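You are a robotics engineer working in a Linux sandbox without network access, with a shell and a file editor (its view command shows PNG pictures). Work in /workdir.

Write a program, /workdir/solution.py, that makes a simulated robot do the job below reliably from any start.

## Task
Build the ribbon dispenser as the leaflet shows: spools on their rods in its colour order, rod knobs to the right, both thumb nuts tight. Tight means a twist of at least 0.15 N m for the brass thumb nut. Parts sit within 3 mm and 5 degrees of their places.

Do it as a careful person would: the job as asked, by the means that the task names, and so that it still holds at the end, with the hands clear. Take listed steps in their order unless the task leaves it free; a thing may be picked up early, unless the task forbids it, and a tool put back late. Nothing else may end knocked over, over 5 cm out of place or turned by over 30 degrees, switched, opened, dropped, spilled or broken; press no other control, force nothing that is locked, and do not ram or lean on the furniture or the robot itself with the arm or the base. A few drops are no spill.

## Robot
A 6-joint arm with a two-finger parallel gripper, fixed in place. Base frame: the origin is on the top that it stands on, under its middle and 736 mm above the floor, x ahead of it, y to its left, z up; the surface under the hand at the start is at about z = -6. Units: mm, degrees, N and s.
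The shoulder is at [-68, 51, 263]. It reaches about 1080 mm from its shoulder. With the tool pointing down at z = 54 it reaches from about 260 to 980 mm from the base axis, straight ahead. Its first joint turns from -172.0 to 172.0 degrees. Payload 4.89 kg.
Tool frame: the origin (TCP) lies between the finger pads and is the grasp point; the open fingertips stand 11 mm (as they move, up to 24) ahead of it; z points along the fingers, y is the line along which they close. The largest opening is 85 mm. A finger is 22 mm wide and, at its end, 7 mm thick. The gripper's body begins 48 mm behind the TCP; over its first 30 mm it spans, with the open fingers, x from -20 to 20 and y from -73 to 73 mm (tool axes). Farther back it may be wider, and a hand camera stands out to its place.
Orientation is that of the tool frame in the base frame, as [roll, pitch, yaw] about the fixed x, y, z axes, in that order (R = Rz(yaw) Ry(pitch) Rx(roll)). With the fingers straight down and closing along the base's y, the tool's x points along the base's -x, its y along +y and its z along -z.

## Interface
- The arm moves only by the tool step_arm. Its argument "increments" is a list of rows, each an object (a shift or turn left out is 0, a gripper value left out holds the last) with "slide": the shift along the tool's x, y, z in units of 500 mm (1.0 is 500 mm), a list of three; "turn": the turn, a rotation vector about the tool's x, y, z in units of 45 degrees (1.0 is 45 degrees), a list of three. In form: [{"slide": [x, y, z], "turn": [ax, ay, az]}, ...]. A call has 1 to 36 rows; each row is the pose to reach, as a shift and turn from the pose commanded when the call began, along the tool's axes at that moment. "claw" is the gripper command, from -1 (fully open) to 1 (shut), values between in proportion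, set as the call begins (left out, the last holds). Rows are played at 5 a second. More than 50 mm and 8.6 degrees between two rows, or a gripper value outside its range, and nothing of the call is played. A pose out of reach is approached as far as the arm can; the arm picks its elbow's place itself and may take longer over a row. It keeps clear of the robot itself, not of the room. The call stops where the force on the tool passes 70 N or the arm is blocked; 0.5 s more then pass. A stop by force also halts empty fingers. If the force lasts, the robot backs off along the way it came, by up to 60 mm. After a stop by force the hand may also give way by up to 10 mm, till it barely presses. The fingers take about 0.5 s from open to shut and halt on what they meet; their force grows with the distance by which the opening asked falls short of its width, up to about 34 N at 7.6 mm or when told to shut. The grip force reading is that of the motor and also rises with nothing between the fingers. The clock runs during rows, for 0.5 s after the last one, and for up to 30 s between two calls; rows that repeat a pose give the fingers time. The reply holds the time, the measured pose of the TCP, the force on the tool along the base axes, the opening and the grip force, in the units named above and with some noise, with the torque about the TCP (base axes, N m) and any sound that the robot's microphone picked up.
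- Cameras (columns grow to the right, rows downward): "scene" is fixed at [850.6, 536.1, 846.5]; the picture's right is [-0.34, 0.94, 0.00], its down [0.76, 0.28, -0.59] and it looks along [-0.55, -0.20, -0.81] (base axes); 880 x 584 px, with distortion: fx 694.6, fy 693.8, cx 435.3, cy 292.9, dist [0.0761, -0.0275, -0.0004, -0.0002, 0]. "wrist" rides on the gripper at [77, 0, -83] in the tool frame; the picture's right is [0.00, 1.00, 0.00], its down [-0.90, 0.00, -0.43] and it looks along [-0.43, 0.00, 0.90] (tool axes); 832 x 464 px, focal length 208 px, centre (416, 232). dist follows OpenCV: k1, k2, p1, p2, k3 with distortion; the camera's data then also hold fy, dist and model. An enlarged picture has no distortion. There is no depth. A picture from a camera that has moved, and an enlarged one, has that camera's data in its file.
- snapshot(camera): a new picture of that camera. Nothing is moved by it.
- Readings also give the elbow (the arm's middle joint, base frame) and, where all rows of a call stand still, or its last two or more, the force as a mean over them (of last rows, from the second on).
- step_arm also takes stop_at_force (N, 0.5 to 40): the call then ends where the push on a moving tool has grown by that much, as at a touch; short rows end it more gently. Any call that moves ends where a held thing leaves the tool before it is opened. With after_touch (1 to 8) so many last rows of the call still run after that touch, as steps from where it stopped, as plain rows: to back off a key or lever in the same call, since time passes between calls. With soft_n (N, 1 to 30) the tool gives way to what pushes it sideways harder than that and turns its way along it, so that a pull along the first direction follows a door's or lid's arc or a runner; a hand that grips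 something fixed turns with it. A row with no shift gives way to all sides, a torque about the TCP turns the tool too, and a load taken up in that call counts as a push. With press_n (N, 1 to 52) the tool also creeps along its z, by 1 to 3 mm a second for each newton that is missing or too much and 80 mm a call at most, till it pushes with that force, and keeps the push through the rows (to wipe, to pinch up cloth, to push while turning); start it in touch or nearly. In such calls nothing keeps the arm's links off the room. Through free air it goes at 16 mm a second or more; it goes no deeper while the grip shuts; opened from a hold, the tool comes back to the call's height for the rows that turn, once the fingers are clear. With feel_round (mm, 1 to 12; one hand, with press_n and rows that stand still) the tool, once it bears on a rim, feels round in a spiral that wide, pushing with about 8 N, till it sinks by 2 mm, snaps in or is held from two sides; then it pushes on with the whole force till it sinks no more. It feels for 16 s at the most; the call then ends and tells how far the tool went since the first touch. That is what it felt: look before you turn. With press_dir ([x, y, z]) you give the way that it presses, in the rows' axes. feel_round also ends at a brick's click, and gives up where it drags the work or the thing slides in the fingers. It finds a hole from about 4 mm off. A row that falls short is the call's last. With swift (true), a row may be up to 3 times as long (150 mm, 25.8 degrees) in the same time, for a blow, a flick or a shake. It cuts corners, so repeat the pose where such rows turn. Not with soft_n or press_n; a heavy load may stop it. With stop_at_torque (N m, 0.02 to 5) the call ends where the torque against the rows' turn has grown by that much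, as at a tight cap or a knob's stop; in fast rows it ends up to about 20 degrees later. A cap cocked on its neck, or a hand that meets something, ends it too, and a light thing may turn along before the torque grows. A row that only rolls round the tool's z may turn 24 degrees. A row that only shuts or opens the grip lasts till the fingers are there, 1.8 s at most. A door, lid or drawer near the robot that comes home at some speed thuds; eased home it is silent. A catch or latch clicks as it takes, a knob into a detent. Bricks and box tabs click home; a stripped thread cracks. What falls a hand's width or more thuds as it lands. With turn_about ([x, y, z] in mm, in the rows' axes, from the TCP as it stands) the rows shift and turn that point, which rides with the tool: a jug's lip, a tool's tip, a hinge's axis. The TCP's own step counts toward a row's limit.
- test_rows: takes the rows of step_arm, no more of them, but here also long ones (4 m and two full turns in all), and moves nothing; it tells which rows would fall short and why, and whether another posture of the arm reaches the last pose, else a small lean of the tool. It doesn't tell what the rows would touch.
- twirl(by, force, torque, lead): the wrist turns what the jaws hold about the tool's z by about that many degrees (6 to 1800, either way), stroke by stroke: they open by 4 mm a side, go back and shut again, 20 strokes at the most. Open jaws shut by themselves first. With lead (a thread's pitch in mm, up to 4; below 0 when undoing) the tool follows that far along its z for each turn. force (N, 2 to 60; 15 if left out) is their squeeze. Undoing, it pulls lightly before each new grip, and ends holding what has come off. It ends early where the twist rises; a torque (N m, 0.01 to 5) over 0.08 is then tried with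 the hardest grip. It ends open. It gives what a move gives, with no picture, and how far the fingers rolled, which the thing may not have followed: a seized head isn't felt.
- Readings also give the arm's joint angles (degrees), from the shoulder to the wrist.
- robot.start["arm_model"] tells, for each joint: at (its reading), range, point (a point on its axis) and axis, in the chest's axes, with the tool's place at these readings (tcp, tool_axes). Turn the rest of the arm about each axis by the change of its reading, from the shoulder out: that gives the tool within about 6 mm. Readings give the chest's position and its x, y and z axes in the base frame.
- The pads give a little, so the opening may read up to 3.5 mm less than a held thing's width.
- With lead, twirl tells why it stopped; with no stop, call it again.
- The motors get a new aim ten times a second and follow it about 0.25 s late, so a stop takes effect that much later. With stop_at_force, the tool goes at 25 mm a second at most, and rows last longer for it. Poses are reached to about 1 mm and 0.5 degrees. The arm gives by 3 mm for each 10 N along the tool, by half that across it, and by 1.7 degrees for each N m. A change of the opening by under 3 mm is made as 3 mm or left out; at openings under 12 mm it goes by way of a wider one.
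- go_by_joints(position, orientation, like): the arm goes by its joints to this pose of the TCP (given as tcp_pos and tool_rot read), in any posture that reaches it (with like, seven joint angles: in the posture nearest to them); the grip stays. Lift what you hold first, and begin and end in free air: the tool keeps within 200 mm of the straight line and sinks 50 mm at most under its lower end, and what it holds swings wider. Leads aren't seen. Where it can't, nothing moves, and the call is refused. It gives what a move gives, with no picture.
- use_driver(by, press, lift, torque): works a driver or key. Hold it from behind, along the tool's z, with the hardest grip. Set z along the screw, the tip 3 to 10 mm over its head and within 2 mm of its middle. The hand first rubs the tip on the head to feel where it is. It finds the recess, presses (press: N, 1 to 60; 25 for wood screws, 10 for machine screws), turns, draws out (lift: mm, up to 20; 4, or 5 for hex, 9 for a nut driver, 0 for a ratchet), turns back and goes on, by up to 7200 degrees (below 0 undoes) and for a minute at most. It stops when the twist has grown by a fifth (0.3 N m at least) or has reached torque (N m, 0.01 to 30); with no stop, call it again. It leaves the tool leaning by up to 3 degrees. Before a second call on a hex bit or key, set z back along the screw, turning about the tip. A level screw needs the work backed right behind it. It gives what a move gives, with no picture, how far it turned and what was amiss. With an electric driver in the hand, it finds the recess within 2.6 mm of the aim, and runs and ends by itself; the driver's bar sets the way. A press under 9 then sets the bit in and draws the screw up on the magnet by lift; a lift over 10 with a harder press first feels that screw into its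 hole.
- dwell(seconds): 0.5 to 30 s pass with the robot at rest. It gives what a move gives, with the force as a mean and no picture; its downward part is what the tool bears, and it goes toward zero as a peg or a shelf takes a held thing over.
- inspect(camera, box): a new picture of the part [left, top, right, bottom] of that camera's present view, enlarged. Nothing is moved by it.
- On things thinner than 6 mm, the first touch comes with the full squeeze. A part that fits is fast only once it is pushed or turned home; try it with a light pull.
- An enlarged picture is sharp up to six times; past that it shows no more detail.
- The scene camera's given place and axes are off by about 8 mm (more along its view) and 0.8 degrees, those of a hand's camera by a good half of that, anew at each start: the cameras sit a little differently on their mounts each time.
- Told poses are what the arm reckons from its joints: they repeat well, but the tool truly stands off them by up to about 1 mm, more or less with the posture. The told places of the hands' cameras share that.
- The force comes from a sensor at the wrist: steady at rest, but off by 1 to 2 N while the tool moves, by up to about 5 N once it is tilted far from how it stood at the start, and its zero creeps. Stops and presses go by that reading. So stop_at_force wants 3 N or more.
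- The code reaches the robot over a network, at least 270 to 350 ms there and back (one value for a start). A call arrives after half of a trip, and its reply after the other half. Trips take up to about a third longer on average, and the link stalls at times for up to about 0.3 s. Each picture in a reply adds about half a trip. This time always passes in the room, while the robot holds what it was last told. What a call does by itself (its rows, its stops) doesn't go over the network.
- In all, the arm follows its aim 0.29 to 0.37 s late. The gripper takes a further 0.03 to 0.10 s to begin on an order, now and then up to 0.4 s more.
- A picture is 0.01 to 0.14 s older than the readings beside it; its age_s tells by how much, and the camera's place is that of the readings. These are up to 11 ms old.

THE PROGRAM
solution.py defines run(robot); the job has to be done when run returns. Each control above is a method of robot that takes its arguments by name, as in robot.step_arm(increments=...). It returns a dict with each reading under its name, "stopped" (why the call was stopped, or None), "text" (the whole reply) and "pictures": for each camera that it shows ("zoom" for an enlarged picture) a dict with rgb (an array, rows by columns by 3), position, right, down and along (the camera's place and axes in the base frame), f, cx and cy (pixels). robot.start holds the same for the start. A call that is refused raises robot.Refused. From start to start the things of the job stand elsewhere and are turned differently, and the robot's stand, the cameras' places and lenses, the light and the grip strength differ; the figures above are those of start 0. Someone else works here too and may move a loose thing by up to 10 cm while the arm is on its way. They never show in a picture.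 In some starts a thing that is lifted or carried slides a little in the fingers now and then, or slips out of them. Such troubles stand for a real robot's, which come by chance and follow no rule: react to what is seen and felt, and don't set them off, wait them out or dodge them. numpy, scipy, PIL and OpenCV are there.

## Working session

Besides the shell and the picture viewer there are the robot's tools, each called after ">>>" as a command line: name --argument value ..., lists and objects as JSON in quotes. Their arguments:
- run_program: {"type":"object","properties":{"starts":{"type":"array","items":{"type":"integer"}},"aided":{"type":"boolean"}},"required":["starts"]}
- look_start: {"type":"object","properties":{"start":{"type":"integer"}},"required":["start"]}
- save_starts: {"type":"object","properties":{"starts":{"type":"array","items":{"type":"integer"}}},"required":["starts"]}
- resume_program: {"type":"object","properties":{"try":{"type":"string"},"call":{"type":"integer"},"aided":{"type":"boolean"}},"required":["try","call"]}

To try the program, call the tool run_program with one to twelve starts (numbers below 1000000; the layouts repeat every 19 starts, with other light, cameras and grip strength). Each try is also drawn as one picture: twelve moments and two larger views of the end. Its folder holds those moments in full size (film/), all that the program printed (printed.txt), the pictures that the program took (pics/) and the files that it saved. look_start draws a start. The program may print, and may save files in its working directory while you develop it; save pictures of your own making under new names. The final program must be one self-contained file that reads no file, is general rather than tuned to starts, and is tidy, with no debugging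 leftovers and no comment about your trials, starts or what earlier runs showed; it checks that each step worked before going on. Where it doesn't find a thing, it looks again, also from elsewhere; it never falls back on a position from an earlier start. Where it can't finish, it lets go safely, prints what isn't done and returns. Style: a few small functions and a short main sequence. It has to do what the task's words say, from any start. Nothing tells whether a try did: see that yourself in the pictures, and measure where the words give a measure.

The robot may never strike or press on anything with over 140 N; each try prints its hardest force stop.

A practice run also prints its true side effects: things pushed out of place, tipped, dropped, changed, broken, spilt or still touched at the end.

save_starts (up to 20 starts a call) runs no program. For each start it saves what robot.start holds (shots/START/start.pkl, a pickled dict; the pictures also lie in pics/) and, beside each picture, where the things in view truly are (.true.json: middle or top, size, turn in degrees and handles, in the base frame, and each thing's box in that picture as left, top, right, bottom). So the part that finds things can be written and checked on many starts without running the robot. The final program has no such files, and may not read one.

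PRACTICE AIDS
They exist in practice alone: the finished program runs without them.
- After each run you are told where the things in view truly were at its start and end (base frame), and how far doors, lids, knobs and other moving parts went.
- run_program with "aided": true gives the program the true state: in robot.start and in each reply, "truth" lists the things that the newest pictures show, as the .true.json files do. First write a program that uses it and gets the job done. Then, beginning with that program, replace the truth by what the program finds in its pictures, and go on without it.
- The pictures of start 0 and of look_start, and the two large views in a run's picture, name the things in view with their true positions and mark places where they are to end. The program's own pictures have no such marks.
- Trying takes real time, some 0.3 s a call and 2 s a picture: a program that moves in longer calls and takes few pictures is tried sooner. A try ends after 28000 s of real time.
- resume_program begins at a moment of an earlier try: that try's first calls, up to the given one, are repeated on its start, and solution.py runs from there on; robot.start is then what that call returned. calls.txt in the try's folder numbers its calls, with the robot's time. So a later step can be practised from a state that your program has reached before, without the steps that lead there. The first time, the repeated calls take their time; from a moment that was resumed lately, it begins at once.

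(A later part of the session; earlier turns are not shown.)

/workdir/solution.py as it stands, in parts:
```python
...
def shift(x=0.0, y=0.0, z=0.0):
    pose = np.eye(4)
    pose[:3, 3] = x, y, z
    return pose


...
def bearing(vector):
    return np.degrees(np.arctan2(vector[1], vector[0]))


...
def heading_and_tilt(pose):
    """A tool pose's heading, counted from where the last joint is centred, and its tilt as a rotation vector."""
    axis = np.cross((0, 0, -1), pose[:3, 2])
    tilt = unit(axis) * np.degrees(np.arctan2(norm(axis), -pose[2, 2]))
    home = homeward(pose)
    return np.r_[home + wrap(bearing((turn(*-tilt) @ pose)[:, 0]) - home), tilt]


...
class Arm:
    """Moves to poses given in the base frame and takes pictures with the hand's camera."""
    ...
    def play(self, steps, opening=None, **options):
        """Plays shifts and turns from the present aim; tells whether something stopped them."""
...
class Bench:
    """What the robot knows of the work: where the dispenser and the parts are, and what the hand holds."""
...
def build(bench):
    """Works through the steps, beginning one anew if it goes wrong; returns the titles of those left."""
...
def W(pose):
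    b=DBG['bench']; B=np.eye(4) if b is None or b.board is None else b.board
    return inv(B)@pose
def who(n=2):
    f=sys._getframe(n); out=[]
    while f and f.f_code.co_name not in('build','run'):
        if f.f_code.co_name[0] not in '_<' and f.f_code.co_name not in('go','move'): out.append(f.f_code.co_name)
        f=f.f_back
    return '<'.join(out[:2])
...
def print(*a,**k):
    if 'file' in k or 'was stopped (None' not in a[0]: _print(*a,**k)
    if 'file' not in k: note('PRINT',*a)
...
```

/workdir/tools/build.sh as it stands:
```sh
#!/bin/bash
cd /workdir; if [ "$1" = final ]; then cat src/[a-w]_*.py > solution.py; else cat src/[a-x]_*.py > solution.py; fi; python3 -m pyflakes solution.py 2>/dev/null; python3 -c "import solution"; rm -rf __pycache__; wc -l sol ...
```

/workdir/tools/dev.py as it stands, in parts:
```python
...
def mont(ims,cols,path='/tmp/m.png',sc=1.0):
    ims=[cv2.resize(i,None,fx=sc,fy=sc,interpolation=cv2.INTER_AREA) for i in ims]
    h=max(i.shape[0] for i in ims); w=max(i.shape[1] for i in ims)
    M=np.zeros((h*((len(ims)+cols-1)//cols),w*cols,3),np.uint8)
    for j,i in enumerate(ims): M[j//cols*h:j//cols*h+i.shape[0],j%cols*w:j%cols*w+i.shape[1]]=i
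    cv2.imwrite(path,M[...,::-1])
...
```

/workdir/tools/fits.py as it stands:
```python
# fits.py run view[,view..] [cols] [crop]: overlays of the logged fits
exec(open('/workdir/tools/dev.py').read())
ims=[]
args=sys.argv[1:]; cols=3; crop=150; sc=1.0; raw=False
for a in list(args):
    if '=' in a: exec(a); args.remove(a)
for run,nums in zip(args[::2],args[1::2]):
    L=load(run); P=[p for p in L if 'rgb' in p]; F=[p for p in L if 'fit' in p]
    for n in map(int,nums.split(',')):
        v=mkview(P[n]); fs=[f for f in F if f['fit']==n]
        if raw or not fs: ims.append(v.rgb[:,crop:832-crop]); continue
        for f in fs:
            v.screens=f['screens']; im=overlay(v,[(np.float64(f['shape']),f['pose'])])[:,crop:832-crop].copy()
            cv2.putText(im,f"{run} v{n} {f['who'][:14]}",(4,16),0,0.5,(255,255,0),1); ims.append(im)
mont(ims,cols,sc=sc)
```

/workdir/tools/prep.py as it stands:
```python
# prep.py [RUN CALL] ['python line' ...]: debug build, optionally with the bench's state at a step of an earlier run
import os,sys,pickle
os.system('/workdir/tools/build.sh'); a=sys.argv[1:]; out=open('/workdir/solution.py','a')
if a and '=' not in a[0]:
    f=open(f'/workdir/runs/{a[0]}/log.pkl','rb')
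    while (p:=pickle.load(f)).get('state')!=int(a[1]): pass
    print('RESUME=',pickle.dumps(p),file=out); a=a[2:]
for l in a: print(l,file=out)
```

```bash
cd /workdir && python3 tools/fits.py 039_start321 132,140,147,151 039_start401 $(grep "misfit<centre_row" runs/039_start401/debug.txt | tail -4 | head -1 | sed 's/.*FIT v\([0-9]*\).*/\1/') 039_start132 $(grep "misfit<centre_row" runs/039_start132/debug.txt | tail -4 | head -1 | sed 's/.*FIT v\([0-9]*\).*/\1/') crop=150; grep -H TIGHT runs/0[1-3]*/debug.txt | sed 's/runs.//;s/.debug.txt: *TIGHT//;s/zero \S*//' | awk '{a[$1]=a[$1]" "$2"@"$3} END{for(k in a) print k,a[k]}' | sort | cut -c1-100
```

```text
024_start12  0.15@33.2 0.21@33.3 0.20@32.7
024_start7  0.26@42.8 0.17@43.1
027_start12  0.16@32.5 0.21@32.9 0.17@32.9
028_start16  0.32@26.7 0.35@27.0
028_start8  0.33@38.8 0.32@38.4
032_start1  0.34@37.5 0.33@38.0
032_start3  0.30@40.0 0.36@39.9
033_start10  0.32@32.8 0.31@32.5
035_start11  0.33@42.9 0.36@42.9
038_start13  0.30@30.6 0.30@31.0
038_start14  0.31@28.7 0.30@28.6
038_start17  0.34@37.4 0.34@37.7
038_start5  0.32@43.7 0.43@43.6
039_start110  0.30@26.9 0.30@26.9
039_start132  0.33@21.9 0.29@22.1
039_start216  0.35@40.0 0.38@39.8
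039_start321  0.26@19.8 0.27@20.1
039_start401  0.31@28.0 0.30@28.0
039_start510  0.30@34.5 0.34@34.8
```

View /tmp/m.png

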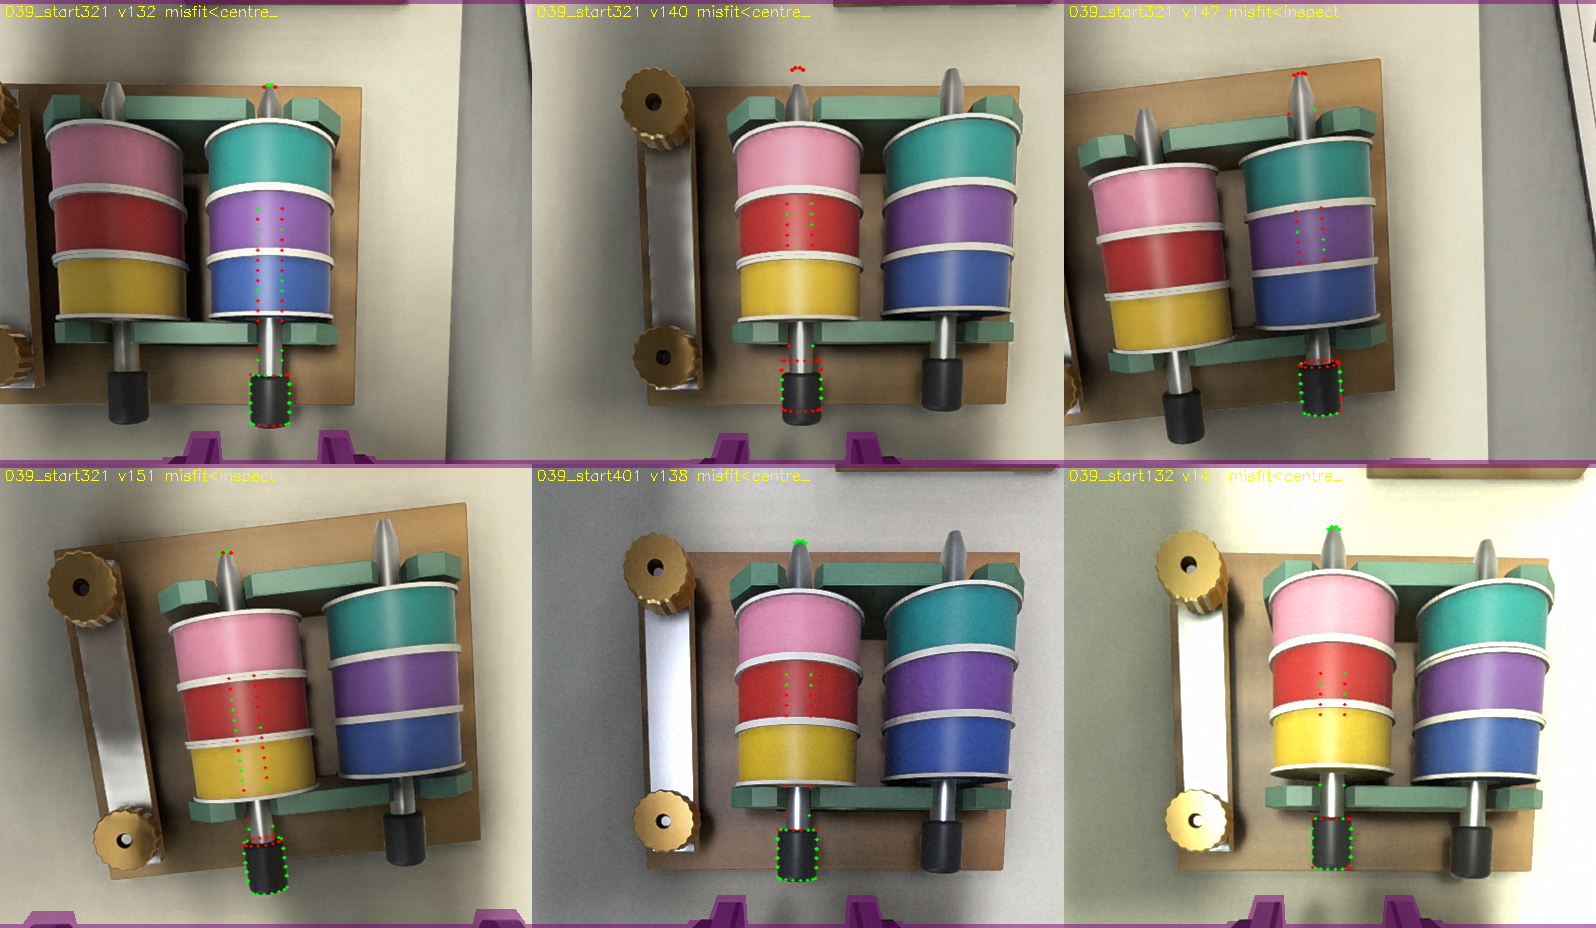

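```bash
cd /workdir && python3 tools/prep.py 039_start321 427 'WATCH=("rod","base","spool")' && cat >> solution.py <<'E'
def rowlog(tag):
    r=DBG['bench'].arm.robot.last; T=r.get('truth') or []
    g=lambda w:sorted([W(shift(*t['centre']))[:2,3] for t in T if w in t['name']],key=lambda p:(p[1]<15,p[0]))
    with open('creep.txt','a') as f: print(DBG['calls'],'%.0f'%r['time'],tag,'|',*['%.0f,%.0f'%tuple(p) for p in g('base')],'|',*['%.0f'%p[0] for p in g('rod')],'|',*['%.0f'%p[0] for p in g('ribbon')],file=f)
_p3=Arm.play
def _wplay(self,steps,*a,**k):
    try: return _p3(self,steps,*a,**k)
    finally: rowlog(who().split('<')[0]+str(round(self.opening)))
Arm.play=_wplay
_sd=screw_down
def screw_down(arm):
    arm.robot.snapshot(camera='scene')
    for _ in range(2): arm.robot.dwell(seconds=30); rowlog('dwell-held')
    return _sd(arm)
_fn=fit_nut
def fit_nut(bench,stud):
    bench.arm.robot.snapshot(camera='scene')
    for _ in range(3): bench.arm.robot.dwell(seconds=30); rowlog('dwell-free')
    return _fn(bench,stud)
TRIES=1
def run(robot):
    bench=Bench(robot); build(bench)
    for _ in range(4): bench.arm.robot.dwell(seconds=30); rowlog('dwell-free')
E
```

```text
1567 solution.py
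```

>>> resume_program --try "039_start321" --call 427 --aided true

```text
start 321: the program ran to its end; ended at 1819 s after 206 calls; force stops 0; side effects: none; picture: runs/040_start321/film.png
truly, at the start (base frame, mm): green side panel middle [318.0, 121.0, 35.0], turned -5.0 degrees; green side panel middle [373.0, 116.0, 35.0], turned -5.0 degrees; spool rod middle [660.0, 80.0, 21.0], turned 175.0 degrees; spool rod middle [715.0, 75.0, 21.0], turned 175.0 degrees; pink ribbon spool middle [277.0, 4.0, 15.0], turned -5.0 degrees; red ribbon spool middle [739.0, -54.0, 15.0], turned -5.0 degrees; yellow ribbon spool middle [617.0, -122.0, 15.0], turned -122.0 degrees; teal ribbon spool middle [281.0, -138.0, 14.0], turned -92.0 degrees; purple ribbon spool middle [644.0, -45.0, 15.0], turned -5.0 degrees; blue ribbon spool middle [366.0, -73.0, 15.0], turned 66.0 degrees; guide bar middle [771.0, 74.0, 20.0], turned 85.0 degrees; brass thumb nut middle [448.0, -96.0, 11.0], turned 44.0 degrees; brass thumb nut middle [548.0, -135.0, 11.0], turned 98.0 degrees; dispenser base middle [512.0, 43.0, 29.0], turned -5.0 degrees; cream work board middle [509.0, 18.0, 9.0], turned -5.0 degrees
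truly, at the end (base frame, mm): green side panel middle [473.0, 65.0, 41.0], turned -7.0 degrees; green side panel middle [553.0, 56.0, 41.0], turned -6.0 degrees; spool rod middle [525.0, 90.0, 57.0], turned -97.0 degrees; spool rod middle [517.0, 30.0, 57.0], turned -96.0 degrees; pink ribbon spool middle [487.0, 33.0, 55.0], turned 84.0 degrees; red ribbon spool middle [509.0, 31.0, 55.0], turned 84.0 degrees; yellow ribbon spool middle [531.0, 29.0, 55.0], turned -96.0 degrees; teal ribbon spool middle [497.0, 93.0, 55.0], turned 84.0 degrees; purple ribbon spool middle [518.0, 90.0, 55.0], turned -96.0 degrees; blue ribbon spool middle [541.0, 88.0, 55.0], turned 84.0 degrees; guide bar middle [505.0, -26.0, 38.0], turned -6.0 degrees; brass thumb nut middle [454.0, -21.0, 50.0], turned -31.0 degrees; brass thumb nut middle [553.0, -31.0, 50.0], turned 25.0 degrees; dispenser base middle [511.0, 44.0, 29.0], turned -6.0 degrees; cream work board middle [510.0, 18.0, 9.0], turned -5.0 degrees; leaflet middle [536.0, 338.0, 130.0], turned 5.0 degrees
```

```bash
cd /workdir && awk -F'|' '{k=$2 $3 $4; if(k!=p || $1~/dwell/) print; p=k}' runs/040_start321/creep.txt | head -90
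```

```text
430 906 dwell-free | 0,0 | 5 6 | -22 0 22 -23 -0 22
431 937 dwell-free | 0,0 | 5 6 | -22 0 22 -23 -0 22
432 968 dwell-free | 0,0 | 5 6 | -22 0 22 -23 -0 22
449 1012 insert25 | -1,0 | 5 5 | -22 0 22 -23 -0 22
451 1044 dwell-held | -1,0 | 5 5 | -22 0 22 -23 -0 22
452 1074 dwell-held | -1,0 | 5 5 | -22 0 22 -23 -0 22
480 1168 roll32 | -1,0 | 6 5 | -22 0 22 -23 -0 22
482 1176 grip25 | -1,0 | 5 5 | -22 0 22 -23 -0 22
485 1185 roll31 | -1,0 | 6 5 | -22 0 22 -23 -0 22
488 1194 roll26 | -1,0 | 5 5 | -22 0 22 -23 -0 22
490 1199 roll32 | -1,0 | 6 5 | -22 0 22 -23 -0 22
497 1225 grip26 | -1,0 | 6 5 | -21 1 22 -23 -0 22
503 1247 roll26 | -1,0 | 6 5 | -22 1 22 -23 -0 22
508 1266 roll26 | -1,0 | 6 5 | -21 1 22 -23 -0 22
514 1286 grip31 | -1,1 | 6 5 | -22 0 22 -23 -1 21
517 1298 grip26 | -1,1 | 6 5 | -21 1 22 -23 -1 22
524 1309 roll26 | -1,1 | 6 5 | -21 1 23 -23 -1 22
525 1310 roll26 | -1,1 | 6 5 | -21 1 22 -23 -1 22
526 1312 roll26 | -1,1 | 6 5 | -21 1 23 -23 -1 22
530 1316 roll26 | -1,0 | 6 6 | -21 1 23 -23 -0 22
532 1319 roll25 | -1,1 | 6 5 | -21 1 23 -23 -1 22
536 1325 grip30 | -1,1 | 6 6 | -21 1 23 -23 -1 22
540 1360 dwell-free | -1,1 | 6 6 | -21 1 23 -23 -1 22
541 1391 dwell-free | -1,1 | 6 6 | -21 1 23 -23 -1 22
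542 1422 dwell-free | -1,1 | 6 6 | -21 1 23 -23 -1 22
561 1460 lower26 | -1,1 | 6 5 | -21 1 23 -23 -1 22
563 1492 dwell-held | -1,1 | 6 5 | -21 1 23 -23 -1 22
564 1523 dwell-held | -1,1 | 6 5 | -21 1 23 -23 -1 22
574 1559 grip26 | -1,1 | 6 6 | -21 1 23 -23 -1 22
597 1639 roll31 | -1,1 | 7 7 | -20 2 24 -21 2 23
602 1652 roll31 | -1,1 | 8 8 | -21 1 23 -20 3 24
607 1667 roll31 | -1,1 | 9 7 | -19 2 25 -24 -2 21
630 1726 dwell-free | -1,1 | 9 7 | -19 2 25 -24 -2 21
631 1757 dwell-free | -1,1 | 9 7 | -19 2 25 -24 -2 21
632 1788 dwell-free | -1,1 | 9 7 | -19 2 25 -24 -2 21
633 1819 dwell-free | -1,1 | 9 7 | -19 2 25 -24 -2 21
```

```bash
cd /workdir && grep "#\(48[05]\|49[05]\|50[05]\|51[05]\|587\|59[27]\|60[27]\) \|TIGHT" runs/040_start321/debug.txt | tr -s ' ' | cut -c1-120; cat runs/040_start321/calls.txt | tail -3 | cut -c1-200; ls runs/040_start321/film; python3 - <<'E'
exec(open('/workdir/tools/dev.py').read())
fs=sorted(glob.glob('/workdir/runs/040_start321/film/*'))
print(cv2.imread(fs[0]).shape)
E
```

```text
 #480 t1168 roll<screw_down [-51.2 -68.5 70.5] F [ 1.2 -1. -0.9] Tz 0.01 op 31.5 [ 6.3 48.1 53.5] [ 4.5 -12.2 53.5] [-22
 #485 t1185 roll<screw_down [-51.1 -68.9 69.6] F [ 0.7 -0.8 -0.9] Tz 0.02 op 31.3 [ 6.3 48.1 53.5] [ 4.5 -12.2 53.5] [-2
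 #490 t1199 roll<screw_down [-51.5 -69.1 68.1] F [ 0.7 -0.9 -0.6] Tz 0.01 op 31.5 [ 6.3 48.1 53.5] [ 4.5 -12.2 53.5] [-2
 #495 t1217 roll<screw_down [-51.6 -68.2 67.1] F [ 0.9 -0.8 -0.7] Tz 0.01 op 30.8 [ 6.3 48.1 53.5] [ 4.5 -12.2 53.5] [-2
 #500 t1237 roll<screw_down [-51.8 -68.4 66.5] F [ 1. -0.2 -0.4] Tz 0.02 op 30.8 [ 6.3 48.1 53.5] [ 4.5 -12.2 53.5] [-22
 #505 t1252 roll<screw_down [-51.7 -68.9 65.8] F [ 0.5 -0.6 -0.7] Tz 0.02 op 30.8 [ 6.3 48.1 53.5] [ 4.5 -12.2 53.5] [-2
 #510 t1271 roll<screw_down [-51.6 -69.1 65.3] F [ 0.9 -1. -0.6] Tz 0.01 op 30.8 [ 6.3 48.1 53.5] [ 4.5 -12.2 53.5] [-22
 #515 t1290 roll<screw_down [-51.7 -69.2 64.8] F [ 0.7 -0.4 -0.8] Tz 0.01 op 30.8 [ 6.3 48.1 53.5] [ 4.5 -12.2 53.5] [-2
 TIGHT 0.34 zero 0.01 19.5
 #587 t1604 roll<screw_down [ 48.2 -70. 70.4] F [ 1.1 -0.7 -1.6] Tz 0.02 op 30.8 [ 6.3 48.1 53.5] [ 5.5 -12.1 53.5] [-22
 #592 t1622 roll<screw_down [ 48.2 -69.9 70.2] F [ 0.8 -1.6 -1.5] Tz 0.02 op 31.3 [ 6.3 48.1 53.5] [ 5.5 -12.1 53.5] [-2
 #597 t1639 roll<screw_down [ 48. -69.7 69.3] F [ 0.8 -0.9 -1.6] Tz 0.02 op 30.8 [ 7.3 48.2 53.5] [ 6.5 -12.1 53.5] [-20
 #602 t1652 roll<screw_down [ 47.7 -69.6 68.5] F [ 0.7 -0.8 -1. ] Tz 0.03 op 31.3 [ 8.3 48.3 53.5] [ 7.5 -12. 53.5] [-19
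 #607 t1667 roll<screw_down [ 48. -69.9 68.2] F [ 0.7 -0.9 -1.2] Tz 0.01 op 30.8 [ 9.3 48.4 53.5] [ 6.5 -12.1 53.5] [-23
 TIGHT 0.27 zero 0.01 20.1
631 1757.0 s dwell
632 1787.9 s dwell
633 1818.8 s dwell
00_0s.png
01_59s.png
02_118s.png
03_189s.png
04_301s.png
05_470s.png
06_729s.png
07_875s.png
08_1074s.png
09_1328s.png
10_1540s.png
11_1819s.png
(400, 640, 3)
```

View /workdir/runs/040_start321/film.png

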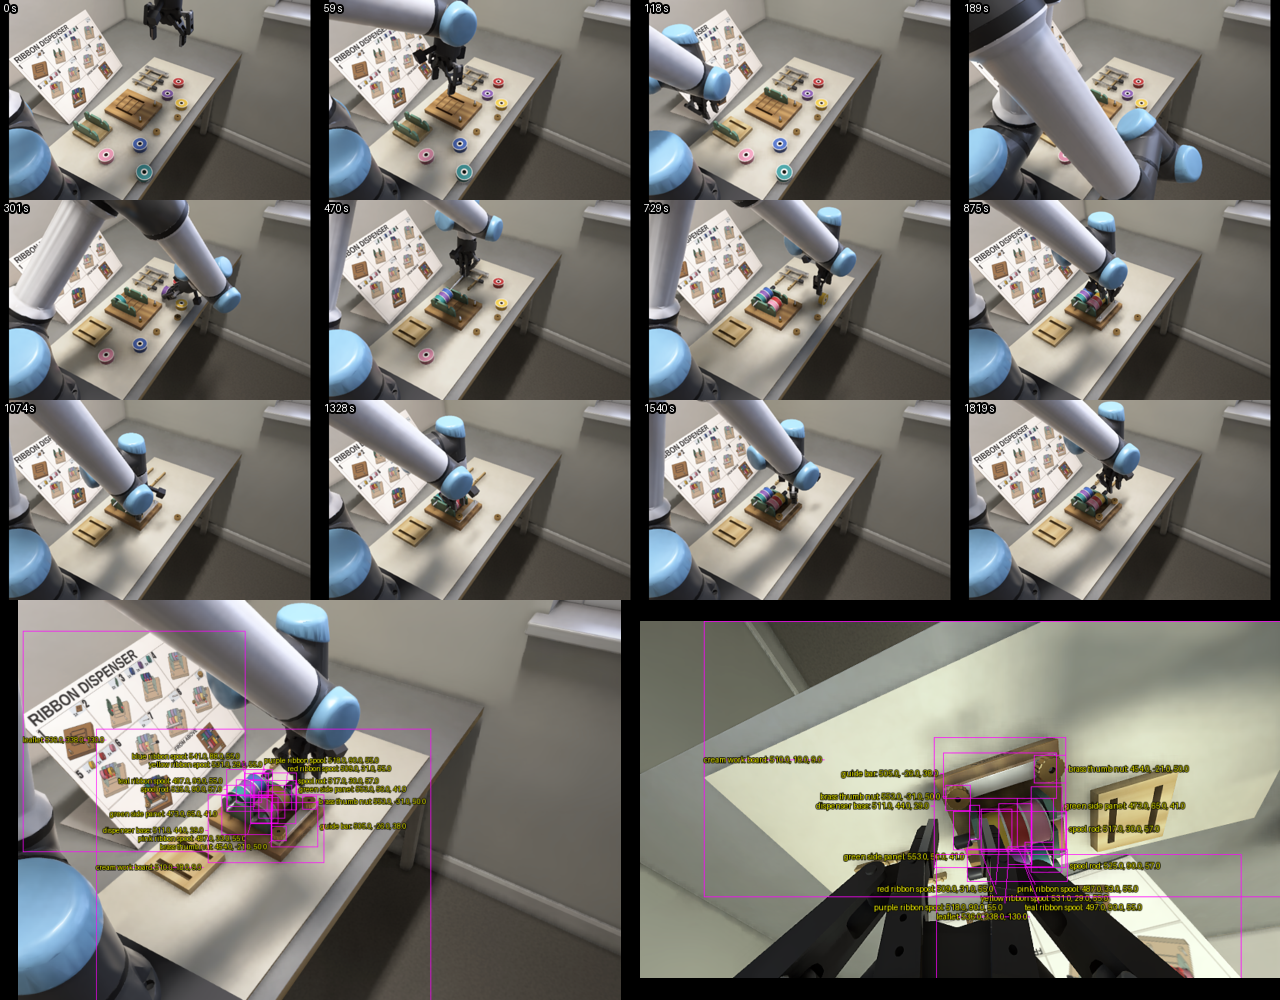

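```bash
cd /workdir && python3 tools/prep.py 039_start321 427 && cat >> solution.py <<'E'
def run(robot):
    bench=Bench(robot); arm=bench.arm; R=W(np.eye(4))[:3,:3]
    print(W(arm.pose)[:3,3],heading_and_tilt(arm.pose)[0]-bearing(bench.base[:,0]),[l for l in robot.start['text'].split('\n') if 'allow' in l])
    ims=[]
    for k in range(27):
        arm.play(np.array([(0,0,0,0,0,-10.)]*4)); r=arm.reply
        h=heading_and_tilt(arm.pose)[0]-bearing(bench.base[:,0])
        s=robot.snapshot(camera='scene'); T=s['truth']
        g=lambda w:sorted([W(shift(*t['centre']))[:2,3] for t in T if w in t['name']],key=lambda p:(p[1]<15,p[0]))
        with open('creep.txt','a') as f: print('%.0f'%h,W(arm.pose)[:3,3],R@r['ft_force'],r['ft_torque'][2],'|',*['%.0f,%.0f'%tuple(p) for p in g('base')],'|',*['%.0f'%p[0] for p in g('rod')],'|',*['%.0f'%p[0] for p in g('ribbon')],file=f)
        if 165<h<230:
            z=robot.inspect(camera='wrist',box=[300,200,532,330])['pictures']['zoom']['rgb']; cv2.imwrite('z%03d.png'%h,z[...,::-1])
E
```

```text
1567 solution.py
```

>>> resume_program --try "040_start321" --call 596 --aided true

```text
start 321: the program ran to its end; ended at 1702 s after 61 calls; force stops 0; side effects: none; picture: runs/041_start321/film.png
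truly, at the start (base frame, mm): green side panel middle [318.0, 121.0, 35.0], turned -5.0 degrees; green side panel middle [373.0, 116.0, 35.0], turned -5.0 degrees; spool rod middle [660.0, 80.0, 21.0], turned 175.0 degrees; spool rod middle [715.0, 75.0, 21.0], turned 175.0 degrees; pink ribbon spool middle [277.0, 4.0, 15.0], turned -5.0 degrees; red ribbon spool middle [739.0, -54.0, 15.0], turned -5.0 degrees; yellow ribbon spool middle [617.0, -122.0, 15.0], turned -122.0 degrees; teal ribbon spool middle [281.0, -138.0, 14.0], turned -92.0 degrees; purple ribbon spool middle [644.0, -45.0, 15.0], turned -5.0 degrees; blue ribbon spool middle [366.0, -73.0, 15.0], turned 66.0 degrees; guide bar middle [771.0, 74.0, 20.0], turned 85.0 degrees; brass thumb nut middle [448.0, -96.0, 11.0], turned 44.0 degrees; brass thumb nut middle [548.0, -135.0, 11.0], turned 98.0 degrees; dispenser base middle [512.0, 43.0, 29.0], turned -5.0 degrees; cream work board middle [509.0, 18.0, 9.0], turned -5.0 degrees
truly, at the end (base frame, mm): green side panel middle [473.0, 65.0, 41.0], turned -6.0 degrees; green side panel middle [553.0, 56.0, 41.0], turned -6.0 degrees; spool rod middle [522.0, 90.0, 57.0], turned -96.0 degrees; spool rod middle [516.0, 30.0, 57.0], turned -96.0 degrees; pink ribbon spool middle [488.0, 33.0, 55.0], turned 84.0 degrees; red ribbon spool middle [510.0, 31.0, 55.0], turned 84.0 degrees; yellow ribbon spool middle [532.0, 28.0, 55.0], turned -96.0 degrees; teal ribbon spool middle [495.0, 93.0, 55.0], turned 83.0 degrees; purple ribbon spool middle [517.0, 90.0, 55.0], turned -96.0 degrees; blue ribbon spool middle [539.0, 88.0, 55.0], turned 84.0 degrees; guide bar middle [505.0, -26.0, 38.0], turned -6.0 degrees; brass thumb nut middle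 [454.0, -21.0, 50.0], turned -31.0 degrees; brass thumb nut middle [554.0, -31.0, 51.0], turned 26.0 degrees; dispenser base middle [511.0, 44.0, 29.0], turned -6.0 degrees; cream work board middle [510.0, 18.0, 9.0], turned -5.0 degrees; leaflet middle [536.0, 338.0, 130.0], turned 5.0 degrees
[ 48.4 -69.7  69.6] 30.648245835487543 ["joints allow a turn about the tool's z of: [40.0, -310.0]"]
```

```bash
cd /workdir && cat runs/041_start321/creep.txt | tr -s ' '; python3 - <<'E'
exec(open('/workdir/tools/dev.py').read())
fs=sorted(glob.glob('/workdir/runs/041_start321/z*.png')); print(fs)
mont([cv2.imread(f)[...,::-1] for f in fs],3,sc=0.7)
E
```

```text
41 [ 48.4 -69.6 69.6] [ 0.7 -0.9 -1.1] 0.03 | -1,1 | 6 6 | -21 1 23 -23 -1 22
51 [ 48.4 -69.6 69.5] [ 0.2 -1.3 -1.7] 0.03 | -1,1 | 6 6 | -21 1 23 -23 -1 22
60 [ 48.4 -69.6 69.5] [ 1.1 -0.7 -1.4] 0.01 | -1,1 | 6 6 | -21 1 23 -23 -1 22
70 [ 48.4 -69.6 69.5] [ 0.7 -0.8 -1. ] 0.03 | -1,1 | 6 6 | -21 1 23 -23 -1 22
81 [ 47.4 -69.7 69.6] [ 0.9 -1.1 -1.7] 0.02 | -1,1 | 6 6 | -21 1 23 -23 -1 22
91 [ 47.4 -69.6 69.5] [ 0.4 -1. -0.9] 0.02 | -1,1 | 6 6 | -21 1 23 -23 -1 22
100 [ 47.4 -69.6 69.5] [ 1.1 -1.2 -1.1] 0.02 | -1,1 | 6 6 | -21 1 23 -23 -1 22
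111 [ 47.4 -69.6 69.4] [ 1. -1.2 -1.3] 0.02 | -1,1 | 6 6 | -21 1 23 -23 -1 22
121 [ 47.3 -69.6 69.3] [ 1.1 -0.7 -1.8] 0.04 | -1,1 | 6 6 | -21 1 23 -23 -1 22
130 [ 47.6 -70.1 69.2] [ 0.8 -1.1 -1.3] 0.03 | -1,1 | 6 6 | -21 1 23 -23 -1 22
140 [ 47.6 -70.1 69.2] [ 0.6 -1. -1.2] 0.02 | -1,1 | 6 6 | -21 1 23 -23 -1 22
150 [ 47.6 -70.1 69.2] [ 0.1 -1.1 -1.4] 0.01 | -1,1 | 6 6 | -21 1 23 -23 -1 22
160 [ 47.6 -70.1 69.1] [ 0.4 -0.8 -1.5] 0.02 | -1,1 | 6 6 | -21 1 23 -23 -1 22
170 [ 47.7 -70. 69.1] [ 0.6 -1. -1.5] 0.03 | -1,1 | 6 6 | -21 1 23 -23 -1 22
180 [ 47.7 -70. 69. ] [ 0.8 -1.1 -1.7] 0.02 | -1,1 | 6 6 | -21 1 23 -23 -1 22
190 [ 47.7 -70. 69. ] [ 0.6 -1.2 -1.5] 0.02 | -1,1 | 6 6 | -21 1 23 -23 -1 22
200 [ 47.6 -70. 69. ] [ 1. -1.2 -2. ] 0.02 | -1,1 | 6 6 | -21 1 23 -23 -1 22
210 [ 47.6 -70. 68.9] [ 0.1 -0.9 -1.3] 0.03 | -1,1 | 6 6 | -21 1 23 -23 -1 22
220 [ 47.6 -70. 68.8] [ 0.7 -0.8 -1.2] 0.01 | -1,1 | 6 6 | -21 1 23 -23 -1 22
230 [ 47.5 -70. 68.9] [ 1.2 -0.8 -1.5] 0.03 | -1,1 | 6 6 | -21 1 23 -23 -1 22
240 [ 47.5 -69.9 68.9] [ 0.2 -1.4 -1.6] 0.03 | -1,1 | 6 6 | -21 1 23 -23 -1 22
250 [ 47.5 -69.9 68.8] [ 0.7 -1.2 -1.2] 0.02 | -1,1 | 6 6 | -21 1 23 -23 -1 22
261 [ 47.7 -70. 69.6] [ 0.5 -1.4 -1.3] 0.02 | -1,1 | 6 6 | -21 1 23 -23 -1 22
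270 [ 47.6 -70. 69.5] [ 0.1 -0.8 -1.2] 0.03 | -1,1 | 6 6 | -21 1 23 -23 -1 22
280 [ 47.6 -70. 69.5] [ 0.7 -0.9 -1.6] 0.02 | -1,1 | 6 6 | -21 1 23 -23 -1 22
290 [ 47.6 -70. 69.5] [ 0.3 -1.1 -1.7] 0.01 | -1,1 | 6 6 | -21 1 23 -23 -1 22
300 [ 47.6 -70. 69.4] [ 0.7 -0.5 -1.8] 0.02 | -1,1 | 6 6 | -21 1 23 -23 -1 22
['/workdir/runs/041_start321/z170.png', '/workdir/runs/041_start321/z180.png', '/workdir/runs/041_start321/z190.png', '/workdir/runs/041_start321/z200.png', '/workdir/runs/041_start321/z210.png', '/workdir/runs/041_start321/z220.png']
```

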